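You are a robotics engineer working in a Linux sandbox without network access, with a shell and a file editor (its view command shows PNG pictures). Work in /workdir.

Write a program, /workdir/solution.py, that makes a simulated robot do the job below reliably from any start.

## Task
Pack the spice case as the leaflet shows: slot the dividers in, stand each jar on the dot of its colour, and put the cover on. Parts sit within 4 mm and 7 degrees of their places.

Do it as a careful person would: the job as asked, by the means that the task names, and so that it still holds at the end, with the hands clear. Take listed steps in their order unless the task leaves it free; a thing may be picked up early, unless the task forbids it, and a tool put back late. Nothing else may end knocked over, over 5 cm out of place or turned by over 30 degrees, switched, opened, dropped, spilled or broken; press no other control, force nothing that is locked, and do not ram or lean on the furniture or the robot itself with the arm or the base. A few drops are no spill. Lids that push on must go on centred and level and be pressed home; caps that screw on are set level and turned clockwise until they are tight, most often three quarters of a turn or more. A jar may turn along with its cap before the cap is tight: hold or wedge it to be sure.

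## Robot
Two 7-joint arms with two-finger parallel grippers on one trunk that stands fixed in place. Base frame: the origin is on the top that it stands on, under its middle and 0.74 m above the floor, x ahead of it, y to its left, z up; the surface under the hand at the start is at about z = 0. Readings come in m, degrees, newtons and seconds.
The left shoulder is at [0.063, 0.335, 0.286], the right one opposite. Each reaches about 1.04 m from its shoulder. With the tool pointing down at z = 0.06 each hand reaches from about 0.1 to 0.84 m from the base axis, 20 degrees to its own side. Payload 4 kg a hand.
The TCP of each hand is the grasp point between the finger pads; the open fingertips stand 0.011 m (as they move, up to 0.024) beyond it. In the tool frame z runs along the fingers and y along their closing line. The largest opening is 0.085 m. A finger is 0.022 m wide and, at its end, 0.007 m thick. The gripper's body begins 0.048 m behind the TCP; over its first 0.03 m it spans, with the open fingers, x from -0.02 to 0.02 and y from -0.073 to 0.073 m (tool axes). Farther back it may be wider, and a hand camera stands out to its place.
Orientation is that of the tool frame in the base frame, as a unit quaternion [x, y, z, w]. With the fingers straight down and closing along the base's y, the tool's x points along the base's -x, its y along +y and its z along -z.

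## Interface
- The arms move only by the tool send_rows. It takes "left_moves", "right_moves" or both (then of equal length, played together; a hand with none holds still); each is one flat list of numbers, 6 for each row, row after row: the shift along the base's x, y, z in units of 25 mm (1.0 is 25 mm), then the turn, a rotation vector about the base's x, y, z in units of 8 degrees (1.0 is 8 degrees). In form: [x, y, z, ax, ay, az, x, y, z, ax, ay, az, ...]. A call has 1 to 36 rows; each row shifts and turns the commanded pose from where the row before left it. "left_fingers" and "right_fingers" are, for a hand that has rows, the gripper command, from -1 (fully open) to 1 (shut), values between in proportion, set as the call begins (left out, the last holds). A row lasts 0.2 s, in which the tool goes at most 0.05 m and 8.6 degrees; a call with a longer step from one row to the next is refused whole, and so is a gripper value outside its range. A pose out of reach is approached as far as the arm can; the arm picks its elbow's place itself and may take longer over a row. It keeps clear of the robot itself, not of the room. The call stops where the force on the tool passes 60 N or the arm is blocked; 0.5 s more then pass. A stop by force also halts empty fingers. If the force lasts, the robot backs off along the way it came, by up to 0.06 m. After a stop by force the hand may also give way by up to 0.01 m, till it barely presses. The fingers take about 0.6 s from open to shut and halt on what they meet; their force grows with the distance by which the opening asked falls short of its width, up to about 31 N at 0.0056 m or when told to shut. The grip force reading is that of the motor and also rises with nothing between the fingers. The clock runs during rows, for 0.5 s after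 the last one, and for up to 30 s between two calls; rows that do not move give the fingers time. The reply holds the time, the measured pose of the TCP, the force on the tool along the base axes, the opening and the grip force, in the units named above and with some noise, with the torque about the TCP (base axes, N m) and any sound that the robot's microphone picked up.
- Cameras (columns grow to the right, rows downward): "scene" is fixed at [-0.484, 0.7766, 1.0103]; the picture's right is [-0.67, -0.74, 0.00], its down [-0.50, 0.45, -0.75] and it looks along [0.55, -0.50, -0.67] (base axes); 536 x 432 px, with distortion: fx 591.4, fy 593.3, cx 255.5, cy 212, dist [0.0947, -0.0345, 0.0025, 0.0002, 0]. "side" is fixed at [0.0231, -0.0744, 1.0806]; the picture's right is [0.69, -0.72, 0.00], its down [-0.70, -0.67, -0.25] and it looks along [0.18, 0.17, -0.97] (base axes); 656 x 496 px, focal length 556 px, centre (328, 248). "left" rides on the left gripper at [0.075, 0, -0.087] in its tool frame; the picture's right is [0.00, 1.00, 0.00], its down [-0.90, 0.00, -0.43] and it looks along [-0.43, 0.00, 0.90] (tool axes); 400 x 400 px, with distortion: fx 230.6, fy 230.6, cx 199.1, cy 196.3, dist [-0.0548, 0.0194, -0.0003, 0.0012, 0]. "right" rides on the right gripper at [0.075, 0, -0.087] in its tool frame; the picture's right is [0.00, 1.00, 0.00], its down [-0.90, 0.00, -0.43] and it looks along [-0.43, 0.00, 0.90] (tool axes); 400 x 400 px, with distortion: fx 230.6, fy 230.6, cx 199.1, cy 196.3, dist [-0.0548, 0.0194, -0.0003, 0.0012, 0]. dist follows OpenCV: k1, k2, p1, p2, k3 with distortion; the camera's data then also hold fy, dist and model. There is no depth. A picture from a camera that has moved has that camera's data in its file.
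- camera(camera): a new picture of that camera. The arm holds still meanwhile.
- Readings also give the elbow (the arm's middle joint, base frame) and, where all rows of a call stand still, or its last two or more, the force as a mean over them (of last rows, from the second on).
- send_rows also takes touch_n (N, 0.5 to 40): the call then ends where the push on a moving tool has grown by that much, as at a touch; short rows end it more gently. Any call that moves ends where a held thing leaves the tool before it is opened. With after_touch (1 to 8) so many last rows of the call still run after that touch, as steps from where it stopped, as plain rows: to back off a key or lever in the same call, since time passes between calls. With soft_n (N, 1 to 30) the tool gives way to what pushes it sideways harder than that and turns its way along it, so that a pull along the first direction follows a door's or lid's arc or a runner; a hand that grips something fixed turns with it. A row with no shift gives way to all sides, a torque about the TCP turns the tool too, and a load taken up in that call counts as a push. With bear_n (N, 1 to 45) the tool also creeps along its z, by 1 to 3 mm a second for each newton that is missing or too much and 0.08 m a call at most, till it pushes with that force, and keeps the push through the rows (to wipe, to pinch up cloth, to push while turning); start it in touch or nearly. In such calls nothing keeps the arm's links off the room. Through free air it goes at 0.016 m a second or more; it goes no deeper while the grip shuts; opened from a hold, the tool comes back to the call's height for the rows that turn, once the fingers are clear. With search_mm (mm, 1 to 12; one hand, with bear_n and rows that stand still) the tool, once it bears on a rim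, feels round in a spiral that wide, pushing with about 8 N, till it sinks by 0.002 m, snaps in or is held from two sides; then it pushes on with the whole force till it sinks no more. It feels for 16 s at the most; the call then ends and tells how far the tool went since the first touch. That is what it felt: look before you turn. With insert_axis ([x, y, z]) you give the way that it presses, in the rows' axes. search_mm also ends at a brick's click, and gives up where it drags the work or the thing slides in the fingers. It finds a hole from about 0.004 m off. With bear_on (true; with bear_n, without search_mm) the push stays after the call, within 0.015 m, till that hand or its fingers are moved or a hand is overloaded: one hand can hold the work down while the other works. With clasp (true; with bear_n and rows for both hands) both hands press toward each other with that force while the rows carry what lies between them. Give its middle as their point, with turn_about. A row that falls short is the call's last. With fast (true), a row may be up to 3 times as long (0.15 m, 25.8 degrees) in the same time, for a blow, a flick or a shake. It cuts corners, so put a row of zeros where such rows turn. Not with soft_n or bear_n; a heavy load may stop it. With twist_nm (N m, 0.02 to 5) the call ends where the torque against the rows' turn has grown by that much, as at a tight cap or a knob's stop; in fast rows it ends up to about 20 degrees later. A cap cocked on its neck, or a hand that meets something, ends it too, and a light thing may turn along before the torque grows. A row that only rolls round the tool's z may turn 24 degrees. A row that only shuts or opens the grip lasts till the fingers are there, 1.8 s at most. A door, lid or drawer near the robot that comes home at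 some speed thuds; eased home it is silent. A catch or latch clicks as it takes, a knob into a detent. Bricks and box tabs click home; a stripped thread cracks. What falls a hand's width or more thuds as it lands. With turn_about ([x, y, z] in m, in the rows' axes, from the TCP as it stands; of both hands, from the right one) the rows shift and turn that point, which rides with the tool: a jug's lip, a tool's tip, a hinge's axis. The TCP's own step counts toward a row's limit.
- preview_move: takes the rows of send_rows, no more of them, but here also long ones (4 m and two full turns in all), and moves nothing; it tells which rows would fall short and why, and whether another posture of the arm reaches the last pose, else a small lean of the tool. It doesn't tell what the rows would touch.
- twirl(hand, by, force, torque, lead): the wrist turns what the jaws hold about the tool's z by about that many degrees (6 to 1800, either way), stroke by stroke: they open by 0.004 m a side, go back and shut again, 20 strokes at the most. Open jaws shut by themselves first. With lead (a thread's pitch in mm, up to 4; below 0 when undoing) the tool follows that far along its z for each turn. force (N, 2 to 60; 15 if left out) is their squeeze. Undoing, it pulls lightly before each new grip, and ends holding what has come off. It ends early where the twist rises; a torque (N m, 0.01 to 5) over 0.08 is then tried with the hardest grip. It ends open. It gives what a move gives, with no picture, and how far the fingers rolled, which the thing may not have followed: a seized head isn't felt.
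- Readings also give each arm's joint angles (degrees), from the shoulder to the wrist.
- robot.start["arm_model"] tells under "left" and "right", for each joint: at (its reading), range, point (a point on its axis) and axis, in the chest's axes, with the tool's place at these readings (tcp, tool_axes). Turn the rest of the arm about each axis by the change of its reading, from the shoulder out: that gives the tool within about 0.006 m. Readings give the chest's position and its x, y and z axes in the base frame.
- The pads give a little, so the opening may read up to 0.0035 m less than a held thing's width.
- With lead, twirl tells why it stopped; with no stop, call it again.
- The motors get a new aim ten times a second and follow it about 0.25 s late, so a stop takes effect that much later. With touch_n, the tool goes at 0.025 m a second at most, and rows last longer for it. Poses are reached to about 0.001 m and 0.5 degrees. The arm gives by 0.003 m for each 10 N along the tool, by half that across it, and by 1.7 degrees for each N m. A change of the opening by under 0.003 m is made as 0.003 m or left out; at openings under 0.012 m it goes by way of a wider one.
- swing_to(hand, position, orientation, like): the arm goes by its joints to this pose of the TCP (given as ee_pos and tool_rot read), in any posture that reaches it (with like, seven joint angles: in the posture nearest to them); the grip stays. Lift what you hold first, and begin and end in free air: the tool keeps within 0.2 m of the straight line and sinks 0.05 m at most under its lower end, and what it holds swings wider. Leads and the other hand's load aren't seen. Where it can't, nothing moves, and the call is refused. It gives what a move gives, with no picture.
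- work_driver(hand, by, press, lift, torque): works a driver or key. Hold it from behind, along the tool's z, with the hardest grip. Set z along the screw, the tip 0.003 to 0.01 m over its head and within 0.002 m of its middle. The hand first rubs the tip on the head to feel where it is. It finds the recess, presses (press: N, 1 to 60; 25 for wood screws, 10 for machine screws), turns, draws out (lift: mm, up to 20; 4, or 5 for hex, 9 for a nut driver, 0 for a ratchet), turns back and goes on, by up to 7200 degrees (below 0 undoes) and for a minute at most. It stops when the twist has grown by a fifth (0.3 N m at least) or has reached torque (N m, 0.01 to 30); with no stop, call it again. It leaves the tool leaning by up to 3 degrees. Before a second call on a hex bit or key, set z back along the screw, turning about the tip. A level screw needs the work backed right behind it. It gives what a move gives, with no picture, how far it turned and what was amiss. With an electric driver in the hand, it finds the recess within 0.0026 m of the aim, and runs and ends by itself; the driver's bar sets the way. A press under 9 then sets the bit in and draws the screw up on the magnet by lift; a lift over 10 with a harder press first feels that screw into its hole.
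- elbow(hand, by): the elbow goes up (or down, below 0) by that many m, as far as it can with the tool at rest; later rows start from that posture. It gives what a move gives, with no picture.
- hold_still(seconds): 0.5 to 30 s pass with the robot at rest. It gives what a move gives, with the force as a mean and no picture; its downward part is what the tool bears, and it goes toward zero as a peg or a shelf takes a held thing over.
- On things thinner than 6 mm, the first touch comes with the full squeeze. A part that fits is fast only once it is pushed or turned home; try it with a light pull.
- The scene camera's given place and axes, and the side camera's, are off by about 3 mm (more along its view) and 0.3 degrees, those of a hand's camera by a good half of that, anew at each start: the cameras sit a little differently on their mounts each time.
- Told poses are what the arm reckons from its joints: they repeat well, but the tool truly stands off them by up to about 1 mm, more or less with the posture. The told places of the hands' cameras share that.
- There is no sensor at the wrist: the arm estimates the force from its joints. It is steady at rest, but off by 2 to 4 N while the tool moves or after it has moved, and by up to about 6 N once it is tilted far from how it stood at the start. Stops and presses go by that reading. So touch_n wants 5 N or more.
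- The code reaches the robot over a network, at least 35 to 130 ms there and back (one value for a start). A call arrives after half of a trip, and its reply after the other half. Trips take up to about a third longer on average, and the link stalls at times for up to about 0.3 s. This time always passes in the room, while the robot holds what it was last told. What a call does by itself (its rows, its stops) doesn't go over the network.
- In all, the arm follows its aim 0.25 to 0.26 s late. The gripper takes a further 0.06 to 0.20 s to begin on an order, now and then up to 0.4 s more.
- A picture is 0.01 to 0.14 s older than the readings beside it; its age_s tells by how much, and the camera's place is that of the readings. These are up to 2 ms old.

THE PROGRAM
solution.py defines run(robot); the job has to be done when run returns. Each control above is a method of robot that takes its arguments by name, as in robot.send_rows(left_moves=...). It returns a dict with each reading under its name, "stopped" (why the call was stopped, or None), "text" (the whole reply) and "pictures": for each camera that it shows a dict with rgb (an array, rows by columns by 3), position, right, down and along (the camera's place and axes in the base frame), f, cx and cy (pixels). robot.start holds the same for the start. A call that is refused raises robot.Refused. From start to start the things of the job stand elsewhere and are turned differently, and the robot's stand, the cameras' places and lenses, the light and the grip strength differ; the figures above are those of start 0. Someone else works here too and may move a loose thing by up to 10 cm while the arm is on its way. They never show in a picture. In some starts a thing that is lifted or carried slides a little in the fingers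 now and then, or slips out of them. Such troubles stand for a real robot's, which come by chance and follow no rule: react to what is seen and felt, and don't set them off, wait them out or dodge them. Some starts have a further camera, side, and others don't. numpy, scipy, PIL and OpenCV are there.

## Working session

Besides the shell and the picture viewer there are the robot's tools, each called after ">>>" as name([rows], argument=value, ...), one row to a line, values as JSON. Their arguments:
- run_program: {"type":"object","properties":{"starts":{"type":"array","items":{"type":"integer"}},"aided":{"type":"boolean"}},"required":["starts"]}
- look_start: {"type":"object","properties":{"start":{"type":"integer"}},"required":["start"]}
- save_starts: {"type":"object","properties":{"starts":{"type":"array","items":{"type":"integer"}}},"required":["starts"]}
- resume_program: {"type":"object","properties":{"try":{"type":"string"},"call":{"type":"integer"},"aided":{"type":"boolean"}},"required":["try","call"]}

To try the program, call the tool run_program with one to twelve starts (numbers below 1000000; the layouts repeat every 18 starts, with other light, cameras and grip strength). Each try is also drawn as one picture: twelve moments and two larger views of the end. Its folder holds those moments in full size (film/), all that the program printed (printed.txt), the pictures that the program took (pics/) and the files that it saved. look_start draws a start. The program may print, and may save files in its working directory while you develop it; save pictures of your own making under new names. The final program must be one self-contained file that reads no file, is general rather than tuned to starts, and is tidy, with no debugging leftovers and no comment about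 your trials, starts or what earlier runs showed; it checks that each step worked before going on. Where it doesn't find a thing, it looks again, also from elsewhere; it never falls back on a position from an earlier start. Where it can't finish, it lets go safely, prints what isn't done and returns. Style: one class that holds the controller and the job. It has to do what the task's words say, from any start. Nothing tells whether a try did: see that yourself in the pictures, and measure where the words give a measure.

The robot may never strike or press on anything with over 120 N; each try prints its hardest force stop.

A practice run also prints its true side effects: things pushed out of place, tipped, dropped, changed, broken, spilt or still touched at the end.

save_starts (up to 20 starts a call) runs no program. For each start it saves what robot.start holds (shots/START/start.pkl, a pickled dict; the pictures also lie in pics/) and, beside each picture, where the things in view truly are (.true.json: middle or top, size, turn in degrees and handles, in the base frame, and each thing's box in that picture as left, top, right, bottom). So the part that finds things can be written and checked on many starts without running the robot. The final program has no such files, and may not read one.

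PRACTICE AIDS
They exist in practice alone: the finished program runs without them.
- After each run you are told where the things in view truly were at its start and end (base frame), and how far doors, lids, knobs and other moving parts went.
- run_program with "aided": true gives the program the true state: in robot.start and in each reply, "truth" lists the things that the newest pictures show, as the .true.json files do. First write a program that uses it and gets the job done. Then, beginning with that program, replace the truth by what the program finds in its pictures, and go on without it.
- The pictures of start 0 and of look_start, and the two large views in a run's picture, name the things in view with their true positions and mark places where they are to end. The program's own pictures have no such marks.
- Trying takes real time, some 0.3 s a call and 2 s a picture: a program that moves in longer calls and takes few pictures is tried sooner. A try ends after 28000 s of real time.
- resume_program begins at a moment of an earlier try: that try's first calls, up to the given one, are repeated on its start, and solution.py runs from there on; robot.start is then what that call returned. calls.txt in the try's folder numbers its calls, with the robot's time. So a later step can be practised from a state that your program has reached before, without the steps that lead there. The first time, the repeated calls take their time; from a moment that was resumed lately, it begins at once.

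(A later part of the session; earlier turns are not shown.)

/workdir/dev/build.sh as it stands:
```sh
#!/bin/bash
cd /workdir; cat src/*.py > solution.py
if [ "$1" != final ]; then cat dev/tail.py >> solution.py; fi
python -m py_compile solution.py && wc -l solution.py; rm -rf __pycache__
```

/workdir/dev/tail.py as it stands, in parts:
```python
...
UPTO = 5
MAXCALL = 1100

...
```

```bash
cd /workdir; for s in 6001 6009 6047 6052 6008 6040; do echo "== $s slips: $(grep -c hold_still runs/041_start$s/calls.txt)"; grep -E "SEARCH|REVIEW|SLIPPED|FAILED|NO PLAN|ASKEW|OUT|END|HANDOVER|TUCK|find .* False|take False" runs/041_start$s/log.txt | cut -c1-150 | head -30; done
```

```text
== 6001 slips: 0
333  534   take False width 0.0847 [68.1, 49.5, -22.1, 58.4, 15.1, 69.9, -100.9]
333  534 REVIEW pepper [ 0.19 -0.3   0.04]
466  747 END ['long divider', 'paprika', 'mint', 'turmeric', 'sumac', 'salt', 'first cross divider', 'second cross divider', 'pepper', 'cover'] real 8
== 6009 slips: 4
  1    1   OUT right [ 0.24 -0.49  0.63] edge 0.5 run run
  2    3   OUT right [ 0.24 -0.49  0.63] edge 0.5 survey run
  3    4   OUT right [ 0.24 -0.49  0.63] edge 0.5 run run
  4    5   OUT right [ 0.13 -0.49  0.67] edge 0.5 survey run
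  5   17   OUT right [ 0.13 -0.49  0.67] edge 0.5 survey run
184  306   TRAVEL FAILED right [ 0.28 -0.09  0.13] [ 0.32 -0.3   0.18] [27.1, 3.3, 19.0, 130.7, 0.8, 45.5, -47.9]
184  306 SLIPPED turmeric [ 0.32 -0.3   0.18]
187  313 REVIEW turmeric [ 0.32 -0.3   0.13]
341  579 SLIPPED pepper [ 0.34 -0.04  0.16]
344  585 REVIEW pepper [ 0.34 -0.04  0.11]
390  679   TUCK right [ 0.14 -0.51  0.66] -> [ 0.09 -0.37  0.7 ] top [ 0.08 -0.33  0.71] tool moved 0.7 mm 0.2 deg, 2.3 s [-47.   8. -55. 123.   7.  4
404  698   TRAVEL FAILED right [ 0.34 -0.09  0.16] [ 0.38 -0.28  0.18] [-28.2, 18.6, -47.3, 117.9, 18.1, 50.9, 105.0]
404  698 SLIPPED salt [ 0.38 -0.28  0.18]
407  704 REVIEW salt [ 0.38 -0.28  0.13]
515  894 NO PLAN salt 24
529  918 SLIPPED salt [ 0.46 -0.31  0.1 ]
532  924 REVIEW salt [ 0.47 -0.31  0.08]
572  982 NO PLAN salt 24
584 1018 HANDOVER salt
682 1159 END ['long divider', 'turmeric', 'mint', 'paprika', 'pepper', 'sumac', 'first cross divider', 'second cross divider', 'salt', 'cover'] real 1
== 6047 slips: 1
120  205 SLIPPED second cross divider [0.24 0.21 0.1 ]
123  211 REVIEW second cross divider [0.24 0.24 0.09]
309  495   TUCK right [ 0.33 -0.48  0.57] -> [ 0.23 -0.32  0.67] top [ 0.21 -0.28  0.67] tool moved 0.2 mm 0.1 deg, 2.5 s [  4.  25. -21. 124.   7.  6
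487  757 END ['long divider', 'second cross divider', 'first cross divider', 'paprika', 'turmeric', 'mint', 'pepper', 'salt', 'sumac', 'cover'] real 8
== 6052 slips: 0
402  627 END ['long divider', 'second cross divider', 'first cross divider', 'turmeric', 'paprika', 'mint', 'pepper', 'salt', 'sumac', 'cover'] real 6
== 6008 slips: 0
 34   66   TUCK right [ 0.18 -0.39  0.68] -> [ 0.17 -0.36  0.69] top [ 0.16 -0.31  0.69] tool moved 0.4 mm 0.2 deg, 1.4 s [-13.  17. -35.  88.   6.  8
411  630 END ['long divider', 'second cross divider', 'first cross divider', 'turmeric', 'paprika', 'mint', 'sumac', 'pepper', 'salt', 'cover'] real 7
== 6040 slips: 0
381  609 END ['long divider', 'second cross divider', 'first cross divider', 'turmeric', 'paprika', 'mint', 'salt', 'sumac', 'pepper', 'cover'] real 7
```

```bash
cd /workdir; dev/build.sh final; cp solution.py dev/final_v11.py; python -m pyflakes solution.py 2>&1 | head; grep -nE "open\(|pickle|truth|import os|print\(|\.log\(" solution.py; cat dev/judge.py
```

```text
1825 solution.py
python3.13: No module named pyflakes
334:        level = np.log(cv2.GaussianBlur(rgb, (0, 0), 1.0) + 4)
366:            depth = cv2.morphologyEx(np.log(picture.tone.mean(-1).clip(0) + 10), cv2.MORPH_BLACKHAT, np.ones((7, 7)))
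601:            grey = (70 * np.log(picture.tone.mean(-1).clip(0) / 10 + 1)).clip(0, 255).astype(np.uint8)
1814:            print("The case is packed.")
1817:            print(f"Stopped: {reason}. Not packed: {', '.join(left)}.")
# each line: start, case x y yaw, long x y yaw, cross x y yaw, cross x y yaw, turmeric paprika mint salt pepper sumac (x y each), cover x y yaw   (mm)
import sys, numpy as np
for line in sys.stdin:
    if not line.strip(): continue
    s,*v=line.split(); v=np.array(v,float); c=v[:2]; a=np.radians(v[2]); R=np.array([[np.cos(a),np.sin(a)],[-np.sin(a),np.cos(a)]])
    L=lambda p:R@(p-c); yaw=lambda y,o:abs((y-v[2]-o+90)%180-90)
    d=[np.linalg.norm(L(v[3:5]))]+[np.hypot(abs(L(v[i:i+2])[0])-28.5,L(v[i:i+2])[1]) for i in (6,9)]
    j=[np.linalg.norm(L(v[12+2*k:14+2*k])-(57*(k%3-1),28.5*(1-2*(k//3)))) for k in range(6)]
    cv=np.linalg.norm(L(v[24:26])); an=max(yaw(v[5],0),yaw(v[8],90),yaw(v[11],90),yaw(v[26],0))
    print(s,'div %.1f jar %.1f cover %.1f angle %.0f'%(max(d),max(j),cv,an),'OK' if max(d+j+[cv])<4 and an<7 else 'BAD')
```

>>> run_program(starts=[7200,7201,7202,7203,7204,7205])

```text
start 7200: the program ran to its end; ended at 784 s after 498 calls; force stops 0; side effects: none; picture: runs/042_start7200/film.png
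truly, at the start (base frame, m): spice case middle [0.323, 0.063, 0.025], turned 121.0 degrees; long divider middle [0.307, 0.373, 0.031], turned -90.0 degrees; cross divider middle [0.237, 0.44, 0.031], turned -90.0 degrees; cross divider middle [0.238, 0.304, 0.031], turned -90.0 degrees; turmeric jar middle [0.184, -0.273, 0.04], turned 110.0 degrees; paprika jar middle [0.399, -0.159, 0.044], turned 17.0 degrees; mint jar middle [0.111, -0.008, 0.035], turned -18.0 degrees; salt jar middle [0.45, -0.242, 0.044], turned -73.0 degrees; pepper jar middle [0.24, -0.15, 0.044], turned 3.0 degrees; sumac jar middle [0.32, -0.121, 0.044], turned -180.0 degrees; spice case cover middle [0.472, 0.391, 0.047], turned 0.0 degrees; spice case leaflet middle [0.605, 0.07, 0.133], turned -90.0 degrees; jar board middle [0.345, -0.22, 0.005], turned -90.0 degrees; divider board middle [0.342, 0.373, 0.013], turned -90.0 degrees
truly, at the end (base frame, m): spice case middle [0.322, 0.063, 0.025], turned 121.0 degrees; long divider middle [0.322, 0.062, 0.026], turned 121.0 degrees; cross divider middle [0.336, 0.038, 0.026], turned -149.0 degrees; cross divider middle [0.308, 0.087, 0.026], turned -149.0 degrees; turmeric jar middle [0.326, 0.0, 0.039], turned 112.0 degrees; paprika jar middle [0.298, 0.049, 0.039], turned 48.0 degrees; mint jar middle [0.269, 0.098, 0.039], turned -18.0 degrees; salt jar middle [0.374, 0.028, 0.039], turned -27.0 degrees; pepper jar middle [0.347, 0.076, 0.039], turned 3.0 degrees; sumac jar middle [0.317, 0.126, 0.039], turned -164.0 degrees; spice case cover middle [0.323, 0.063, 0.065], turned -59.0 degrees; divider board middle [0.342, 0.373, 0.013], turned -90.0 degrees; jar board middle [0.345, -0.22, 0.005], turned -90.0 degrees;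 teal t-shirt middle [0.364, 0.654, 0.04], its own corners (two of the hem, then the upper outer ends) [[0.424, 0.68, 0.005], [0.373, 0.633, 0.005], [0.257, 0.666, 0.005], [0.339, 0.694, 0.005]], the middle of its top edge [0.348, 0.673, 0.083], 17% lying open; clothes basket middle [0.345, 0.642, 0.045], turned -90.0 degrees; spice case leaflet middle [0.605, 0.07, 0.133], turned -90.0 degrees
The case is packed.

start 7201: the program ran to its end; ended at 756 s after 460 calls; force stops 0; side effects: none; picture: runs/042_start7201/film.png
truly, at the start (base frame, m): spice case middle [0.347, -0.073, 0.025], turned -119.0 degrees; long divider middle [0.306, 0.225, 0.031], turned -91.0 degrees; cross divider middle [0.238, 0.294, 0.031], turned -91.0 degrees; cross divider middle [0.235, 0.158, 0.031], turned -91.0 degrees; turmeric jar middle [0.139, -0.151, 0.035], turned 105.0 degrees; paprika jar middle [0.27, -0.314, 0.044], turned 51.0 degrees; mint jar middle [0.374, -0.571, 0.035], turned 136.0 degrees; salt jar middle [0.161, -0.518, 0.035], turned -169.0 degrees; pepper jar middle [0.345, -0.467, 0.044], turned -12.0 degrees; sumac jar middle [0.154, -0.448, 0.025], turned 96.0 degrees; spice case cover middle [0.454, 0.233, 0.047], turned -175.0 degrees; spice case leaflet middle [0.605, -0.08, 0.133], turned -90.0 degrees; jar board middle [0.345, -0.37, 0.005], turned -90.0 degrees; divider board middle [0.341, 0.224, 0.013], turned -91.0 degrees
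truly, at the end (base frame, m): spice case middle [0.348, -0.074, 0.025], turned -120.0 degrees; long divider middle [0.348, -0.074, 0.026], turned -120.0 degrees; cross divider middle [0.334, -0.099, 0.026], turned 150.0 degrees; cross divider middle [0.362, -0.049, 0.026], turned -29.0 degrees; turmeric jar middle [0.4, -0.038, 0.039], turned 75.0 degrees; paprika jar middle [0.372, -0.089, 0.039], turned 89.0 degrees; mint jar middle [0.344, -0.138, 0.039], turned -178.0 degrees; salt jar middle [0.351, -0.01, 0.039], turned -64.0 degrees; pepper jar middle [0.323, -0.059, 0.039], turned 63.0 degrees; sumac jar middle [0.296, -0.11, 0.039], turned 63.0 degrees; spice case cover middle [0.349, -0.073, 0.065], turned 60.0 degrees; jar board middle [0.345, -0.37, 0.005], turned -90.0 degrees; teal t-shirt middle [0.364, 0.504, 0.04], its own corners (two of the hem, then the upper outer ends) [[0.424, 0.53, 0.005], [0.373, 0.483, 0.005], [0.257, 0.516, 0.005], [0.339, 0.544, 0.005]], the middle of its top edge [0.348, 0.523, 0.083], 17% lying open; clothes basket middle [0.345, 0.492, 0.045], turned -90.0 degrees; divider board middle [0.339, 0.224, 0.013], turned -91.0 degrees; spice case leaflet middle [0.605, -0.08, 0.133], turned -90.0 degrees
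The case is packed.

start 7202: the program ran to its end; ended at 571 s after 374 calls; force stops 0; side effects: none; picture: runs/042_start7202/film.png
truly, at the start (base frame, m): spice case middle [0.354, -0.023, 0.025], turned -32.0 degrees; long divider middle [0.289, 0.28, 0.031], turned -91.0 degrees; cross divider middle [0.221, 0.349, 0.031], turned -91.0 degrees; cross divider middle [0.218, 0.213, 0.031], turned -91.0 degrees; turmeric jar middle [0.269, -0.448, 0.044], turned -103.0 degrees; paprika jar middle [0.357, -0.217, 0.044], turned -63.0 degrees; mint jar middle [0.175, -0.21, 0.04], turned -104.0 degrees; salt jar middle [0.433, -0.434, 0.044], turned -38.0 degrees; pepper jar middle [0.21, -0.376, 0.044], turned -168.0 degrees; sumac jar middle [0.455, -0.197, 0.044], turned 81.0 degrees; spice case cover middle [0.411, 0.293, 0.047], turned 11.0 degrees; spice case leaflet middle [0.605, -0.03, 0.133], turned -90.0 degrees; jar board middle [0.343, -0.321, 0.005], turned -87.0 degrees; divider board middle [0.324, 0.279, 0.013], turned -91.0 degrees
truly, at the end (base frame, m): spice case middle [0.354, -0.023, 0.025], turned -32.0 degrees; long divider middle [0.354, -0.024, 0.026], turned 148.0 degrees; cross divider middle [0.378, -0.038, 0.026], turned -122.0 degrees; cross divider middle [0.33, -0.008, 0.026], turned -122.0 degrees; turmeric jar middle [0.32, 0.031, 0.039], turned -15.0 degrees; paprika jar middle [0.369, 0.001, 0.039], turned -35.0 degrees; mint jar middle [0.417, -0.031, 0.039], turned -122.0 degrees; salt jar middle [0.291, -0.018, 0.039], turned 20.0 degrees; pepper jar middle [0.338, -0.047, 0.039], turned -110.0 degrees; sumac jar middle [0.387, -0.077, 0.039], turned 78.0 degrees; spice case cover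 middle [0.354, -0.025, 0.065], turned -32.0 degrees; jar board middle [0.343, -0.321, 0.005], turned -87.0 degrees; divider board middle [0.323, 0.279, 0.013], turned -91.0 degrees; teal t-shirt middle [0.364, 0.554, 0.04], its own corners (two of the hem, then the upper outer ends) [[0.424, 0.58, 0.005], [0.373, 0.533, 0.005], [0.257, 0.566, 0.005], [0.339, 0.594, 0.005]], the middle of its top edge [0.348, 0.573, 0.083], 17% lying open; clothes basket middle [0.345, 0.542, 0.045], turned -90.0 degrees
The case is packed.

start 7203: the program ran to its end; ended at 731 s after 444 calls; force stops 0; side effects: none; picture: runs/042_start7203/film.png
truly, at the start (base frame, m): spice case middle [0.335, -0.084, 0.025], turned 166.0 degrees; long divider middle [0.31, 0.21, 0.031], turned -90.0 degrees; cross divider middle [0.24, 0.278, 0.031], turned -90.0 degrees; cross divider middle [0.24, 0.142, 0.031], turned -90.0 degrees; turmeric jar middle [0.291, -0.533, 0.04], turned -35.0 degrees; paprika jar middle [0.269, -0.26, 0.044], turned -86.0 degrees; mint jar middle [0.06, -0.15, 0.035], turned -23.0 degrees; salt jar middle [0.471, -0.452, 0.044], turned -102.0 degrees; pepper jar middle [0.34, -0.286, 0.044], turned 110.0 degrees; sumac jar middle [0.218, -0.382, 0.044], turned -143.0 degrees; spice case cover middle [0.462, 0.28, 0.047], turned 13.0 degrees; spice case leaflet middle [0.605, -0.08, 0.133], turned -90.0 degrees; divider board middle [0.345, 0.21, 0.013], turned -90.0 degrees; jar board middle [0.341, -0.377, 0.005], turned -88.0 degrees
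truly, at the end (base frame, m): spice case middle [0.334, -0.084, 0.025], turned 166.0 degrees; long divider middle [0.333, -0.083, 0.026], turned 166.0 degrees; cross divider middle [0.305, -0.077, 0.026], turned -103.0 degrees; cross divider middle [0.361, -0.09, 0.026], turned -104.0 degrees; turmeric jar middle [0.381, -0.125, 0.039], turned 55.0 degrees; paprika jar middle [0.325, -0.112, 0.039], turned -85.0 degrees; mint jar middle [0.271, -0.099, 0.039], turned -81.0 degrees; salt jar middle [0.395, -0.07, 0.039], turned -40.0 degrees; pepper jar middle [0.339, -0.057, 0.039], turned 142.0 degrees; sumac jar middle [0.283, -0.042, 0.039], turned -82.0 degrees; spice case cover middle [0.334, -0.085, 0.065], turned -14.0 degrees; jar board middle [0.341, -0.377, 0.005], turned -88.0 degrees; teal t-shirt middle [0.364, 0.504, 0.04], its own corners (two of the hem, then the upper outer ends) [[0.424, 0.53, 0.005], [0.373, 0.483, 0.005], [0.257, 0.516, 0.005], [0.339, 0.544, 0.005]], the middle of its top edge [0.348, 0.523, 0.083], 17% lying open; clothes basket middle [0.345, 0.492, 0.045], turned -90.0 degrees; divider board middle [0.344, 0.21, 0.013], turned -90.0 degrees; spice case leaflet middle [0.605, -0.08, 0.133], turned -90.0 degrees
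The case is packed.

start 7204: the program ran to its end; ended at 645 s after 400 calls; force stops 0; side effects: none; picture: runs/042_start7204/film.png
truly, at the start (base frame, m): spice case middle [0.36, -0.099, 0.025], turned -95.0 degrees; long divider middle [0.308, 0.217, 0.031], turned -87.0 degrees; cross divider middle [0.235, 0.282, 0.031], turned -87.0 degrees; cross divider middle [0.241, 0.146, 0.031], turned -87.0 degrees; turmeric jar middle [0.298, -0.483, 0.044], turned 24.0 degrees; paprika jar middle [0.196, -0.401, 0.044], turned -11.0 degrees; mint jar middle [0.438, -0.564, 0.039], turned -135.0 degrees; salt jar middle [0.118, -0.176, 0.035], turned 131.0 degrees; pepper jar middle [0.342, -0.304, 0.044], turned 176.0 degrees; sumac jar middle [0.583, -0.376, 0.035], turned 48.0 degrees; spice case cover middle [0.487, 0.264, 0.046], turned 4.0 degrees; spice case leaflet middle [0.605, -0.08, 0.133], turned -90.0 degrees; jar board middle [0.332, -0.389, 0.005], turned -97.0 degrees; divider board middle [0.343, 0.219, 0.013], turned -87.0 degrees
truly, at the end (base frame, m): spice case middle [0.361, -0.1, 0.025], turned -95.0 degrees; long divider middle [0.361, -0.1, 0.026], turned -95.0 degrees; cross divider middle [0.364, -0.071, 0.026], turned 175.0 degrees; cross divider middle [0.359, -0.128, 0.026], turned 175.0 degrees; turmeric jar middle [0.395, -0.046, 0.039], turned 94.0 degrees; paprika jar middle [0.389, -0.102, 0.039], turned 29.0 degrees; mint jar middle [0.384, -0.159, 0.039], turned -65.0 degrees; salt jar middle [0.337, -0.041, 0.039], turned 111.0 degrees; pepper jar middle [0.332, -0.096, 0.039], turned -145.0 degrees; sumac jar middle [0.328, -0.154, 0.039], turned 103.0 degrees; spice case cover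 middle [0.36, -0.1, 0.065], turned -96.0 degrees; teal t-shirt middle [0.363, 0.504, 0.04], its own corners (two of the hem, then the upper outer ends) [[0.424, 0.53, 0.005], [0.373, 0.483, 0.005], [0.257, 0.516, 0.005], [0.339, 0.544, 0.005]], the middle of its top edge [0.348, 0.523, 0.083], 17% lying open; jar board middle [0.332, -0.389, 0.005], turned -97.0 degrees; clothes basket middle [0.345, 0.492, 0.045], turned -90.0 degrees; divider board middle [0.343, 0.219, 0.013], turned -87.0 degrees; spice case leaflet middle [0.605, -0.08, 0.133], turned -90.0 degrees
The case is packed.

start 7205: the program ran to its end; ended at 781 s after 511 calls; force stops 0; side effects: none; picture: runs/042_start7205/film.png
truly, at the start (base frame, m): spice case middle [0.356, 0.125, 0.025], turned -43.0 degrees; long divider middle [0.311, 0.415, 0.031], turned -90.0 degrees; cross divider middle [0.242, 0.484, 0.031], turned -90.0 degrees; cross divider middle [0.241, 0.348, 0.031], turned -90.0 degrees; turmeric jar middle [0.337, -0.271, 0.044], turned 104.0 degrees; paprika jar middle [0.43, -0.379, 0.035], turned -137.0 degrees; mint jar middle [0.268, -0.136, 0.044], turned -157.0 degrees; salt jar middle [0.405, -0.132, 0.044], turned -133.0 degrees; pepper jar middle [0.062, -0.182, 0.035], turned -9.0 degrees; sumac jar middle [0.513, -0.208, 0.035], turned 117.0 degrees; spice case cover middle [0.414, 0.414, 0.047], turned -90.0 degrees; divider board middle [0.346, 0.415, 0.013], turned -90.0 degrees; jar board middle [0.341, -0.196, 0.005], turned -90.0 degrees; spice case leaflet middle [0.605, 0.12, 0.133], turned -90.0 degrees; teal t-shirt middle [0.363, 0.704, 0.04], its own corners (two of the hem, then the upper outer ends) [[0.424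, 0.73, 0.005], [0.373, 0.683, 0.005], [0.257, 0.716, 0.005], [0.339, 0.744, 0.005]], the middle of its top edge [0.348, 0.723, 0.083], 17% lying open; clothes basket middle [0.345, 0.692, 0.045], turned -90.0 degrees
truly, at the end (base frame, m): spice case middle [0.358, 0.126, 0.025], turned -43.0 degrees; long divider middle [0.359, 0.126, 0.026], turned 138.0 degrees; cross divider middle [0.38, 0.107, 0.026], turned -133.0 degrees; cross divider middle [0.338, 0.145, 0.026], turned -133.0 degrees; turmeric jar middle [0.336, 0.185, 0.039], turned 152.0 degrees; paprika jar middle [0.378, 0.146, 0.039], turned -74.0 degrees; mint jar middle [0.42, 0.108, 0.039], turned -114.0 degrees; salt jar middle [0.298, 0.144, 0.039], turned -101.0 degrees; pepper jar middle [0.339, 0.104, 0.039], turned 39.0 degrees; sumac jar middle [0.382, 0.065, 0.039], turned 150.0 degrees; spice case cover middle [0.358, 0.126, 0.065], turned 138.0 degrees; divider board middle [0.345, 0.415, 0.013], turned -91.0 degrees; jar board middle [0.341, -0.196, 0.005], turned -90.0 degrees; spice case leaflet middle [0.605, 0.12, 0.133], turned -90.0 degrees; clothes basket middle [0.345, 0.692, 0.045], turned -90.0 degrees; teal t-shirt middle [0.363, 0.704, 0.04], its own corners (two of the hem, then the upper outer ends) [[0.424, 0.73, 0.005], [0.373, 0.683, 0.005], [0.257, 0.716, 0.005], [0.339, 0.744, 0.005]], the middle of its top edge [0.348, 0.723, 0.083], 17% lying open
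The case is packed.
```

```bash
cd /workdir; python dev/judge.py <<'E'
7200 322 63 121 322 62 121 336 38 -149 308 87 -149 326 0 298 49 269 98 374 28 347 76 317 126 323 63 -59
7201 348 -74 -120 348 -74 -120 334 -99 150 362 -49 -29 400 -38 372 -89 344 -138 351 -10 323 -59 296 -110 349 -73 60
7202 354 -23 -32 354 -24 148 378 -38 -122 330 -8 -122 320 31 369 1 417 -31 291 -18 338 -47 387 -77 354 -25 -32
7203 334 -84 166 333 -83 166 305 -77 -103 361 -90 -104 381 -125 325 -112 271 -99 395 -70 339 -57 283 -42 334 -85 -14
7204 361 -100 -95 361 -100 -95 364 -71 175 359 -128 175 395 -46 389 -102 384 -159 337 -41 332 -96 328 -154 360 -100 -96
7205 358 126 -43 359 126 138 380 107 -133 338 145 -133 336 185 378 146 420 108 298 144 339 104 382 65 358 126 138
E
for s in 0 1 2 3 4 5; do echo "720$s slips $(grep -c hold_still runs/042_start720$s/calls.txt)"; done
```

```text
7200 div 1.0 jar 2.0 cover 1.0 angle 0 OK
7201 div 0.4 jar 1.5 cover 1.4 angle 1 OK
7202 div 1.0 jar 2.0 cover 2.0 angle 0 OK
7203 div 1.4 jar 2.6 cover 1.0 angle 1 OK
7204 div 0.8 jar 1.6 cover 1.0 angle 1 OK
7205 div 1.2 jar 2.2 cover 0.0 angle 1 OK
7200 slips 0
7201 slips 0
7202 slips 0
7203 slips 0
7204 slips 0
7205 slips 0
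```

>>> run_program(starts=[7206,7207,7208,7209,7210,7211])

```text
start 7206: the program ran to its end; ended at 640 s after 434 calls; force stops 0; side effects: none; picture: runs/043_start7206/film.png
truly, at the start (base frame, m): spice case middle [0.378, 0.054, 0.025], turned -153.0 degrees; long divider middle [0.312, 0.305, 0.031], turned -88.0 degrees; cross divider middle [0.24, 0.37, 0.031], turned -88.0 degrees; cross divider middle [0.245, 0.234, 0.031], turned -88.0 degrees; turmeric jar middle [0.324, -0.408, 0.04], turned -75.0 degrees; paprika jar middle [0.386, -0.09, 0.039], turned -153.0 degrees; mint jar middle [0.274, -0.066, 0.025], turned 10.0 degrees; salt jar middle [0.437, -0.22, 0.044], turned -80.0 degrees; pepper jar middle [0.497, -0.292, 0.039], turned -47.0 degrees; sumac jar middle [0.199, -0.059, 0.035], turned -17.0 degrees; spice case cover middle [0.496, 0.359, 0.046], turned 154.0 degrees; jar board middle [0.33, -0.254, 0.005], turned -86.0 degrees; divider board middle [0.347, 0.306, 0.013], turned -88.0 degrees; spice case leaflet middle [0.605, 0.02, 0.133], turned -90.0 degrees
truly, at the end (base frame, m): spice case middle [0.38, 0.053, 0.025], turned -153.0 degrees; long divider middle [0.38, 0.054, 0.026], turned -153.0 degrees; cross divider middle [0.355, 0.04, 0.026], turned -63.0 degrees; cross divider middle [0.405, 0.067, 0.026], turned -63.0 degrees; turmeric jar middle [0.443, 0.054, 0.039], turned -3.0 degrees; paprika jar middle [0.393, 0.028, 0.039], turned -110.0 degrees; mint jar middle [0.343, 0.002, 0.039], turned 16.0 degrees; pepper jar middle [0.369, 0.078, 0.039], turned -5.0 degrees; sumac jar middle [0.317, 0.053, 0.039], turned -19.0 degrees; spice case cover middle [0.38, 0.052, 0.065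], turned 27.0 degrees; divider board middle [0.346, 0.306, 0.013], turned -87.0 degrees; jar board middle [0.33, -0.254, 0.005], turned -86.0 degrees; teal t-shirt middle [0.364, 0.604, 0.04], its own corners (two of the hem, then the upper outer ends) [[0.424, 0.63, 0.005], [0.373, 0.583, 0.005], [0.257, 0.616, 0.005], [0.339, 0.644, 0.005]], the middle of its top edge [0.348, 0.623, 0.083], 17% lying open; clothes basket middle [0.345, 0.592, 0.045], turned -90.0 degrees
The case is packed.

start 7207: the program ran to its end; ended at 702 s after 471 calls; force stops 0; side effects: none; picture: runs/043_start7207/film.png
truly, at the start (base frame, m): spice case middle [0.371, 0.054, 0.025], turned 86.0 degrees; long divider middle [0.305, 0.315, 0.031], turned -95.0 degrees; cross divider middle [0.242, 0.389, 0.031], turned -95.0 degrees; cross divider middle [0.23, 0.254, 0.031], turned -95.0 degrees; turmeric jar middle [0.417, -0.157, 0.044], turned 91.0 degrees; paprika jar middle [0.196, -0.04, 0.035], turned 170.0 degrees; mint jar middle [0.253, -0.226, 0.044], turned -22.0 degrees; salt jar middle [0.557, -0.443, 0.035], turned 73.0 degrees; pepper jar middle [0.188, -0.304, 0.04], turned 107.0 degrees; sumac jar middle [0.258, -0.475, 0.035], turned 77.0 degrees; spice case cover middle [0.453, 0.328, 0.047], turned 170.0 degrees; divider board middle [0.34, 0.312, 0.013], turned -95.0 degrees; jar board middle [0.345, -0.27, 0.005], turned -90.0 degrees; spice case leaflet middle [0.605, 0.02, 0.133], turned -90.0 degrees
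truly, at the end (base frame, m): spice case middle [0.373, 0.054, 0.025], turned 86.0 degrees; long divider middle [0.373, 0.054, 0.026], turned -94.0 degrees; cross divider middle [0.371, 0.025, 0.026], turned 175.0 degrees; cross divider middle [0.376, 0.082, 0.026], turned -4.0 degrees; turmeric jar middle [0.341, -0.001, 0.039], turned 88.0 degrees; paprika jar middle [0.345, 0.056, 0.039], turned 166.0 degrees; mint jar middle [0.348, 0.113, 0.039], turned 19.0 degrees; salt jar middle [0.398, -0.006, 0.039], turned 129.0 degrees; pepper jar middle [0.402, 0.051, 0.039], turned -106.0 degrees; sumac jar middle [0.407, 0.108, 0.039], turned 162.0 degrees; spice case cover middle [0.372, 0.053, 0.065], turned 86.0 degrees; divider board middle [0.34, 0.312, 0.013], turned -95.0 degrees; jar board middle [0.345, -0.27, 0.005], turned -90.0 degrees; teal t-shirt middle [0.364, 0.604, 0.04], its own corners (two of the hem, then the upper outer ends) [[0.424, 0.63, 0.005], [0.373, 0.583, 0.005], [0.257, 0.616, 0.005], [0.339, 0.644, 0.005]], the middle of its top edge [0.348, 0.623, 0.083], 17% lying open; clothes basket middle [0.345, 0.592, 0.045], turned -90.0 degrees
The case is packed.

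start 7208: the program ran to its end; ended at 758 s after 487 calls; force stops 0; side effects: none; picture: runs/043_start7208/film.png
truly, at the start (base frame, m): spice case middle [0.328, -0.068, 0.025], turned 127.0 degrees; long divider middle [0.309, 0.222, 0.031], turned -93.0 degrees; cross divider middle [0.243, 0.293, 0.031], turned -93.0 degrees; cross divider middle [0.236, 0.158, 0.031], turned -93.0 degrees; turmeric jar middle [0.234, -0.465, 0.044], turned 93.0 degrees; paprika jar middle [0.392, -0.471, 0.044], turned 99.0 degrees; mint jar middle [0.103, -0.182, 0.035], turned -133.0 degrees; salt jar middle [0.242, -0.309, 0.044], turned 101.0 degrees; pepper jar middle [0.337, -0.231, 0.04], turned 174.0 degrees; sumac jar middle [0.138, -0.482, 0.039], turned -33.0 degrees; spice case cover middle [0.46, 0.266, 0.047], turned 2.0 degrees; spice case leaflet middle [0.605, -0.08, 0.133], turned -90.0 degrees; divider board middle [0.344, 0.22, 0.013], turned -93.0 degrees; jar board middle [0.293, -0.392, 0.005], turned -83.0 degrees
truly, at the end (base frame, m): spice case middle [0.327, -0.068, 0.025], turned 127.0 degrees; long divider middle [0.328, -0.068, 0.026], turned -53.0 degrees; cross divider middle [0.345, -0.091, 0.026], turned -144.0 degrees; cross divider middle [0.311, -0.045, 0.026], turned -143.0 degrees; turmeric jar middle [0.338, -0.132, 0.039], turned 175.0 degrees; paprika jar middle [0.304, -0.087, 0.039], turned 166.0 degrees; mint jar middle [0.27, -0.04, 0.039], turned 174.0 degrees; salt jar middle [0.384, -0.098, 0.039], turned 122.0 degrees; pepper jar middle [0.351, -0.052, 0.039], turned 130.0 degrees; sumac jar middle [0.316, -0.006, 0.039], turned 35.0 degrees; spice case cover middle [0.328, -0.068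, 0.065], turned -53.0 degrees; teal t-shirt middle [0.364, 0.504, 0.04], its own corners (two of the hem, then the upper outer ends) [[0.424, 0.53, 0.005], [0.373, 0.483, 0.005], [0.257, 0.516, 0.005], [0.339, 0.544, 0.005]], the middle of its top edge [0.348, 0.523, 0.083], 17% lying open; clothes basket middle [0.345, 0.492, 0.045], turned -90.0 degrees; jar board middle [0.293, -0.392, 0.005], turned -83.0 degrees; divider board middle [0.343, 0.22, 0.013], turned -93.0 degrees; spice case leaflet middle [0.605, -0.08, 0.133], turned -90.0 degrees
The case is packed.

start 7209: the program ran to its end; ended at 755 s after 479 calls; force stops 0; side effects: none; picture: runs/043_start7209/film.png
truly, at the start (base frame, m): spice case middle [0.336, -0.085, 0.025], turned 27.0 degrees; long divider middle [0.31, 0.21, 0.031], turned -90.0 degrees; cross divider middle [0.24, 0.278, 0.031], turned -90.0 degrees; cross divider middle [0.24, 0.142, 0.031], turned -90.0 degrees; turmeric jar middle [0.217, -0.576, 0.035], turned -23.0 degrees; paprika jar middle [0.43, -0.32, 0.044], turned -24.0 degrees; mint jar middle [0.351, -0.27, 0.044], turned 123.0 degrees; salt jar middle [0.48, -0.524, 0.04], turned -20.0 degrees; pepper jar middle [0.039, -0.177, 0.035], turned 162.0 degrees; sumac jar middle [0.154, -0.475, 0.025], turned 84.0 degrees; spice case cover middle [0.428, 0.278, 0.047], turned -175.0 degrees; spice case leaflet middle [0.604, -0.056, 0.133], turned -89.0 degrees; divider board middle [0.345, 0.21, 0.013], turned -90.0 degrees; jar board middle [0.345, -0.37, 0.005], turned -90.0 degrees
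truly, at the end (base frame, m): spice case middle [0.337, -0.086, 0.025], turned 27.0 degrees; long divider middle [0.337, -0.086, 0.026], turned -153.0 degrees; cross divider middle [0.311, -0.099, 0.026], turned -63.0 degrees; cross divider middle [0.361, -0.073, 0.026], turned -63.0 degrees; turmeric jar middle [0.273, -0.085, 0.039], turned 79.0 degrees; paprika jar middle [0.324, -0.061, 0.039], turned 19.0 degrees; mint jar middle [0.374, -0.035, 0.039], turned 150.0 degrees; salt jar middle [0.299, -0.136, 0.039], turned 51.0 degrees; pepper jar middle [0.349, -0.111, 0.039], turned -157.0 degrees; sumac jar middle [0.399, -0.086, 0.039], turned -22.0 degrees; spice case cover middle [0.337, -0.086, 0.065], turned -153.0 degrees; jar board middle [0.345, -0.37, 0.005], turned -90.0 degrees; teal t-shirt middle [0.364, 0.504, 0.04], its own corners (two of the hem, then the upper outer ends) [[0.424, 0.53, 0.005], [0.373, 0.483, 0.005], [0.257, 0.516, 0.005], [0.339, 0.544, 0.005]], the middle of its top edge [0.348, 0.523, 0.083], 17% lying open; clothes basket middle [0.345, 0.492, 0.045], turned -90.0 degrees; divider board middle [0.344, 0.21, 0.013], turned -90.0 degrees; spice case leaflet middle [0.604, -0.056, 0.133], turned -89.0 degrees
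The case is packed.

start 7210: the program ran to its end; ended at 716 s after 326 calls; force stops 0; side effects: none; picture: runs/043_start7210/film.png
truly, at the start (base frame, m): spice case middle [0.297, -0.005, 0.025], turned 165.0 degrees; long divider middle [0.308, 0.311, 0.031], turned -94.0 degrees; cross divider middle [0.243, 0.384, 0.031], turned -94.0 degrees; cross divider middle [0.233, 0.248, 0.031], turned -94.0 degrees; turmeric jar middle [0.375, -0.437, 0.035], turned -77.0 degrees; paprika jar middle [0.239, -0.453, 0.035], turned -48.0 degrees; mint jar middle [0.444, 0.091, 0.035], turned -2.0 degrees; salt jar middle [0.124, -0.053, 0.035], turned -47.0 degrees; pepper jar middle [0.091, 0.094, 0.035], turned 156.0 degrees; sumac jar middle [0.258, -0.195, 0.044], turned 151.0 degrees; spice case cover middle [0.411, 0.303, 0.047], turned -94.0 degrees; spice case leaflet middle [0.605, 0.02, 0.133], turned -90.0 degrees; jar board middle [0.329, -0.26, 0.005], turned -90.0 degrees; divider board middle [0.343, 0.308, 0.013], turned -94.0 degrees
truly, at the end (base frame, m): spice case middle [0.297, -0.005, 0.025], turned 165.0 degrees; long divider middle [0.305, 0.297, 0.031], turned -95.0 degrees; cross divider middle [0.243, 0.389, 0.031], turned -95.0 degrees; cross divider middle [0.231, 0.253, 0.031], turned -95.0 degrees; turmeric jar middle [0.375, -0.437, 0.035], turned -77.0 degrees; paprika jar middle [0.239, -0.453, 0.035], turned -48.0 degrees; mint jar middle [0.395, -0.155, 0.044], turned -21.0 degrees; salt jar middle [0.124, -0.053, 0.035], turned -47.0 degrees; pepper jar middle [0.091, 0.094, 0.035], turned 156.0 degrees; sumac jar middle [0.258, -0.195, 0.044], turned 151.0 degrees; spice case cover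 middle [0.409, 0.306, 0.047], turned -95.0 degrees; divider board middle [0.342, 0.312, 0.013], turned -95.0 degrees; jar board middle [0.329, -0.26, 0.005], turned -90.0 degrees; teal t-shirt middle [0.364, 0.604, 0.04], its own corners (two of the hem, then the upper outer ends) [[0.424, 0.63, 0.005], [0.373, 0.583, 0.005], [0.257, 0.616, 0.005], [0.339, 0.644, 0.005]], the middle of its top edge [0.348, 0.623, 0.083], 17% lying open; clothes basket middle [0.345, 0.592, 0.045], turned -90.0 degrees
Stopped: no hand can take the long divider. Not packed: long divider, first cross divider, second cross divider, mint, paprika, turmeric, sumac, pepper, salt, cover.

start 7211: the program ran to its end; ended at 647 s after 428 calls; force stops 0; side effects: none; picture: runs/043_start7211/film.png
truly, at the start (base frame, m): spice case middle [0.297, 0.177, 0.025], turned 7.0 degrees; long divider middle [0.286, 0.408, 0.031], turned -87.0 degrees; cross divider middle [0.212, 0.472, 0.031], turned -87.0 degrees; cross divider middle [0.22, 0.336, 0.031], turned -87.0 degrees; turmeric jar middle [0.399, -0.297, 0.044], turned 102.0 degrees; paprika jar middle [0.477, -0.211, 0.044], turned 8.0 degrees; mint jar middle [0.316, -0.39, 0.035], turned -55.0 degrees; salt jar middle [0.255, -0.06, 0.044], turned 24.0 degrees; pepper jar middle [0.369, -0.043, 0.044], turned -133.0 degrees; sumac jar middle [0.351, 0.04, 0.035], turned 162.0 degrees; spice case cover middle [0.477, 0.451, 0.045], turned 92.0 degrees; spice case leaflet middle [0.602, 0.111, 0.133], turned -89.0 degrees; jar board middle [0.345, -0.17, 0.005], turned -90.0 degrees; divider board middle [0.321, 0.41, 0.013], turned -87.0 degrees; teal t-shirt middle [0.364, 0.704, 0.04], its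 own corners (two of the hem, then the upper outer ends) [[0.424, 0.73, 0.005], [0.373, 0.683, 0.005], [0.257, 0.716, 0.005], [0.339, 0.744, 0.005]], the middle of its top edge [0.348, 0.723, 0.083], 17% lying open; clothes basket middle [0.345, 0.692, 0.045], turned -90.0 degrees
truly, at the end (base frame, m): spice case middle [0.297, 0.177, 0.025], turned 7.0 degrees; long divider middle [0.297, 0.177, 0.026], turned -173.0 degrees; cross divider middle [0.269, 0.174, 0.026], turned -83.0 degrees; turmeric jar middle [0.238, 0.198, 0.039], turned 170.0 degrees; paprika jar middle [0.294, 0.205, 0.039], turned 61.0 degrees; mint jar middle [0.351, 0.213, 0.039], turned 28.0 degrees; salt jar middle [0.245, 0.141, 0.039], turned 31.0 degrees; pepper jar middle [0.301, 0.149, 0.039], turned -111.0 degrees; sumac jar middle [0.357, 0.157, 0.039], turned 169.0 degrees; spice case cover middle [0.297, 0.177, 0.065], turned 7.0 degrees; divider board middle [0.319, 0.41, 0.013], turned -87.0 degrees; jar board middle [0.345, -0.17, 0.005], turned -90.0 degrees; spice case leaflet middle [0.602, 0.111, 0.133], turned -89.0 degrees; clothes basket middle [0.345, 0.692, 0.045], turned -90.0 degrees; teal t-shirt middle [0.364, 0.704, 0.04], its own corners (two of the hem, then the upper outer ends) [[0.424, 0.73, 0.005], [0.373, 0.683, 0.005], [0.257, 0.716, 0.005], [0.339, 0.744, 0.005]], the middle of its top edge [0.348, 0.723, 0.083], 17% lying open
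The case is packed.
```

View /workdir/runs/043_start7210/film.png

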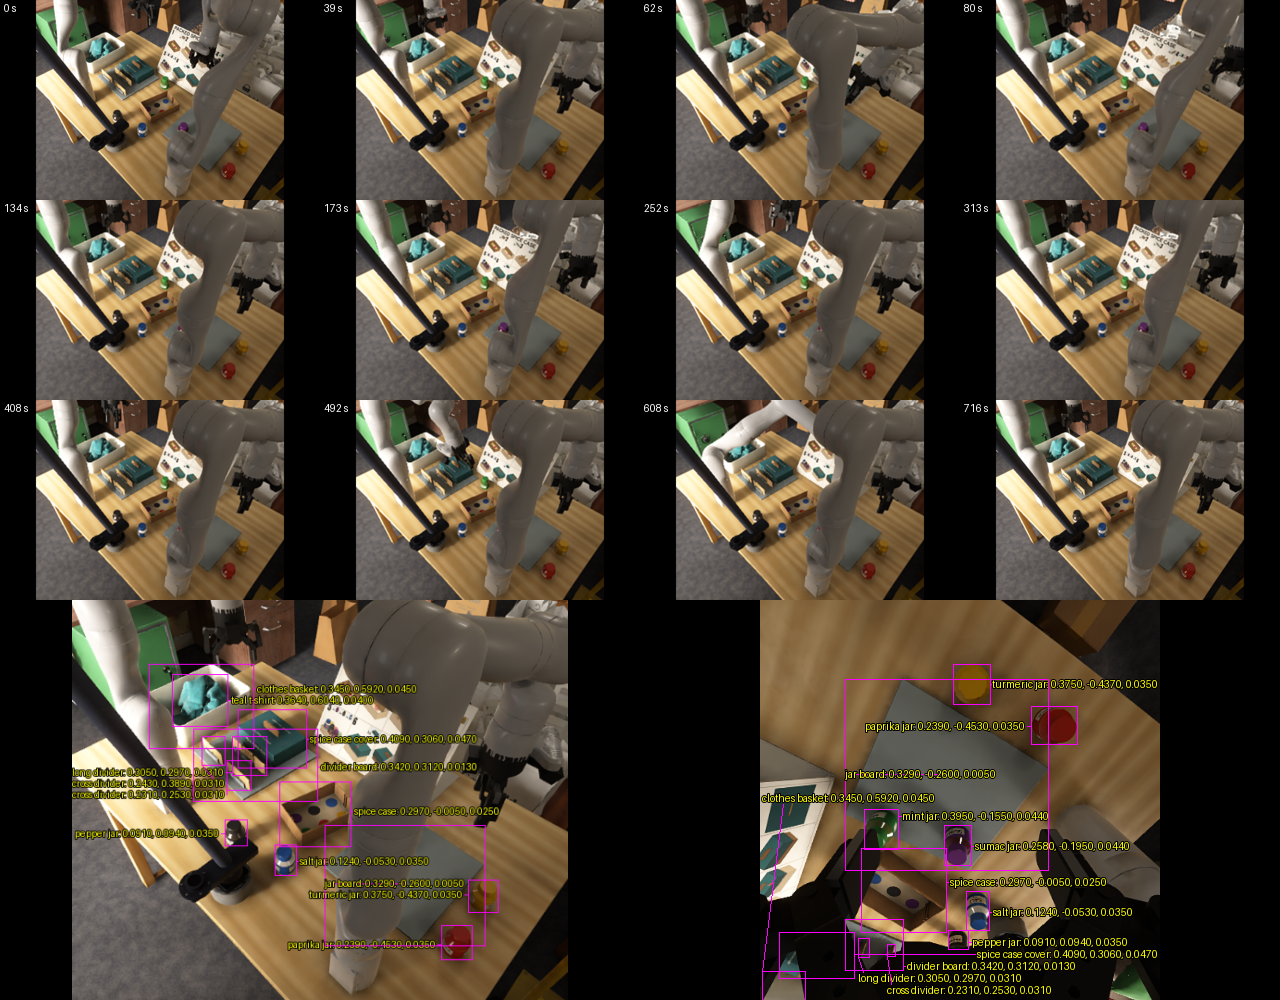

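```bash
cd /workdir/runs/043_start7210; ls; ls pics | wc -l; ls pics | grep png | tr '\n' ' '; echo; sed -n 48,130p calls.txt | cut -c1-170
```

```text
calls.txt
film
film.png
pics
printed.txt
solution.py
160
000_left.png 000_right.png 000_scene.png 000_side.png 016_left.png 023_left.png 026_left.png 031_left.png 035_left.png 040_right.png 046_right.png 049_right.png 052_right.png 058_right.png 076_left.png 080_left.png 082_left.png 084_left.png 087_left.png 090_right.png 095_right.png 097_right.png 099_right.png 104_right.png 111_left.png 115_left.png 120_left.png 124_left.png 127_left.png 140_left.png 144_left.png 146_left.png 148_left.png 150_left.png 155_right.png 159_right.png 161_right.png 163_right.png 168_right.png 174_left.png 177_left.png 182_left.png 188_left.png 191_left.png 195_left.png 202_left.png 206_left.png 208_left.png 210_left.png 212_left.png 216_right.png 221_right.png 223_right.png 225_right.png 229_right.png 235_left.png 239_left.png 243_left.png 249_left.png 252_left.png 257_right.png 264_right.png 268_right.png 280_right.png 293_left.png 295_left.png 306_left.png 318_left.png 321_left.png 323_left.png 325_left.png 327_left.png 331_right.png 335_right.png 337_right.png 339_right.png 343_right.png 349_right.png 353_right.png 360_right.png 
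48 83.2 s send_rows
49 85.2 s send_rows
50 86.4 s send_rows
51 116.5 s preview_move
52 119.3 s send_rows
53 120.9 s send_rows
54 126.3 s send_rows
55 128.4 s send_rows
56 130.4 s send_rows
57 131.8 s send_rows
58 134.4 s send_rows
59 138.2 s send_rows
60 140.6 s send_rows
61 140.7 s camera
62 144.5 s send_rows
63 145.9 s send_rows
64 146.0 s camera
65 148.2 s send_rows
66 148.3 s camera
67 151.4 s send_rows
68 151.5 s camera
69 153.9 s send_rows
70 154.1 s camera
71 156.7 s send_rows
72 158.3 s send_rows
73 158.4 s camera
74 160.5 s send_rows
75 162.7 s send_rows
76 164.3 s send_rows
77 164.4 s camera
78 166.8 s send_rows
79 166.9 s camera
80 169.2 s send_rows
81 169.3 s camera
82 170.9 s send_rows
83 172.9 s send_rows
84 174.7 s send_rows
85 174.8 s camera
86 177.2 s send_rows
87 179.0 s send_rows
88 182.1 s swing_to
89 182.3 s preview_move
90 183.9 s send_rows
91 184.0 s camera
92 184.2 s preview_move
93 188.0 s send_rows
94 189.6 s send_rows
95 189.7 s camera
96 189.9 s preview_move
97 193.9 s send_rows
98 197.3 s send_rows
99 197.4 s camera
100 227.5 s preview_move
101 230.1 s send_rows
102 230.2 s camera
103 230.5 s preview_move
104 233.5 s send_rows
105 233.6 s camera
106 252.1 s preview_move
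107 254.9 s send_rows
108 256.3 s send_rows
109 262.2 s send_rows
110 265.0 s send_rows
111 267.0 s send_rows
112 268.4 s send_rows
113 270.2 s send_rows
114 274.0 s send_rows
115 276.4 s send_rows
116 276.5 s camera
117 280.2 s send_rows
118 281.8 s send_rows
119 281.9 s camera
120 284.1 s send_rows
121 284.2 s camera
122 287.3 s send_rows
123 287.4 s camera
124 289.8 s send_rows
125 289.9 s camera
126 292.5 s send_rows
127 296.8 s swing_to
128 298.4 s send_rows
129 298.5 s camera
130 300.5 s send_rows
```

```bash
cd /workdir; grep -n "MAXCALL" dev/tail.py | head -3; sed -i 's/MAXCALL = 1100/MAXCALL = 340/; s/MAXCALL=1100/MAXCALL=340/' dev/tail.py; dev/build.sh; python dev/judge.py <<'E'
7206 380 53 -153 380 54 -153 355 40 -63 405 67 -63 443 54 393 28 343 2 nan nan 369 78 317 53 380 52 27
7207 373 54 86 373 54 -94 371 25 175 376 82 -4 341 -1 345 56 348 113 398 -6 402 51 407 108 372 53 86
7208 327 -68 127 328 -68 -53 345 -91 -144 311 -45 -143 338 -132 304 -87 270 -40 384 -98 351 -52 316 -6 328 -68 -53
7209 337 -86 27 337 -86 -153 311 -99 -63 361 -73 -63 273 -85 324 -61 374 -35 299 -136 349 -111 399 -86 337 -86 -153
7211 297 177 7 297 177 -173 269 174 -83 269 174 -83 238 198 294 205 351 213 245 141 301 149 357 157 297 177 7
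E
```

```text
11:MAXCALL = 1100
22:            if self.n > MAXCALL: raise ValueError("enough")
1996 solution.py
7206 div 1.1 jar 2.0 cover 1.0 angle 0 OK
7207 div 1.1 jar 1.8 cover 1.4 angle 1 OK
7208 div 1.2 jar 1.9 cover 1.0 angle 1 OK
7209 div 1.4 jar 1.8 cover 0.0 angle 0 OK
7211 div 0.6 jar 1.3 cover 0.0 angle 0 OK
```

>>> run_program(starts=[7210], aided=true)

```text
start 7210: the program ran to its end; ended at 616 s after 340 calls; force stops 0; side effects: none; picture: runs/044_start7210/film.png
truly, at the start (base frame, m): spice case middle [0.297, -0.005, 0.025], turned 165.0 degrees; long divider middle [0.308, 0.311, 0.031], turned -94.0 degrees; cross divider middle [0.243, 0.384, 0.031], turned -94.0 degrees; cross divider middle [0.233, 0.248, 0.031], turned -94.0 degrees; turmeric jar middle [0.375, -0.437, 0.035], turned -77.0 degrees; paprika jar middle [0.239, -0.453, 0.035], turned -48.0 degrees; mint jar middle [0.444, 0.091, 0.035], turned -2.0 degrees; salt jar middle [0.124, -0.053, 0.035], turned -47.0 degrees; pepper jar middle [0.091, 0.094, 0.035], turned 156.0 degrees; sumac jar middle [0.258, -0.195, 0.044], turned 151.0 degrees; spice case cover middle [0.411, 0.303, 0.047], turned -94.0 degrees; spice case leaflet middle [0.605, 0.02, 0.133], turned -90.0 degrees; jar board middle [0.329, -0.26, 0.005], turned -90.0 degrees; divider board middle [0.343, 0.308, 0.013], turned -94.0 degrees
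truly, at the end (base frame, m): spice case middle [0.297, -0.005, 0.025], turned 164.0 degrees; long divider middle [0.298, -0.006, 0.026], turned 164.0 degrees; cross divider middle [0.242, 0.384, 0.031], turned -94.0 degrees; cross divider middle [0.232, 0.248, 0.031], turned -94.0 degrees; turmeric jar middle [0.375, -0.437, 0.035], turned -77.0 degrees; paprika jar middle [0.239, -0.453, 0.035], turned -48.0 degrees; mint jar middle [0.444, 0.091, 0.035], turned -2.0 degrees; salt jar middle [0.124, -0.053, 0.035], turned -47.0 degrees; pepper jar middle [0.091, 0.094, 0.035], turned 156.0 degrees; sumac jar middle [0.258, -0.195, 0.044], turned 151.0 degrees; spice case cover middle [0.409, 0.303, 0.047], turned -94.0 degrees; jar board middle [0.329, -0.26, 0.005], turned -90.0 degrees; divider board middle [0.341, 0.308, 0.013], turned -94.0 degrees; spice case leaflet middle [0.605, 0.02, 0.133], turned -90.0 degrees

    return all(self.note(self.robot.send_rows(**{hand + "_moves": np.ravel(rows[i:i + 36]).tolist()}, **options))
               for i in range(0, len(rows), 36))
  File "solution.py", line 942, in <genexpr>
    return all(self.note(self.robot.send_rows(**{hand + "_moves": np.ravel(rows[i:i + 36]).tolist()}, **options))
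                         ~~~~~~~~~~~~~~~~~~~~^^^^^^^^^^^^^^^^^^^^^^^^^^^^^^^^^^^^^^^^^^^^^^^^^^^^^^^^^^^^^^^^^^^
  File "solution.py", line 1847, in call
    if self.n > MAXCALL: raise ValueError("enough")
                         ^^^^^^^^^^^^^^^^^^^^^^^^^^
ValueError: enough
```

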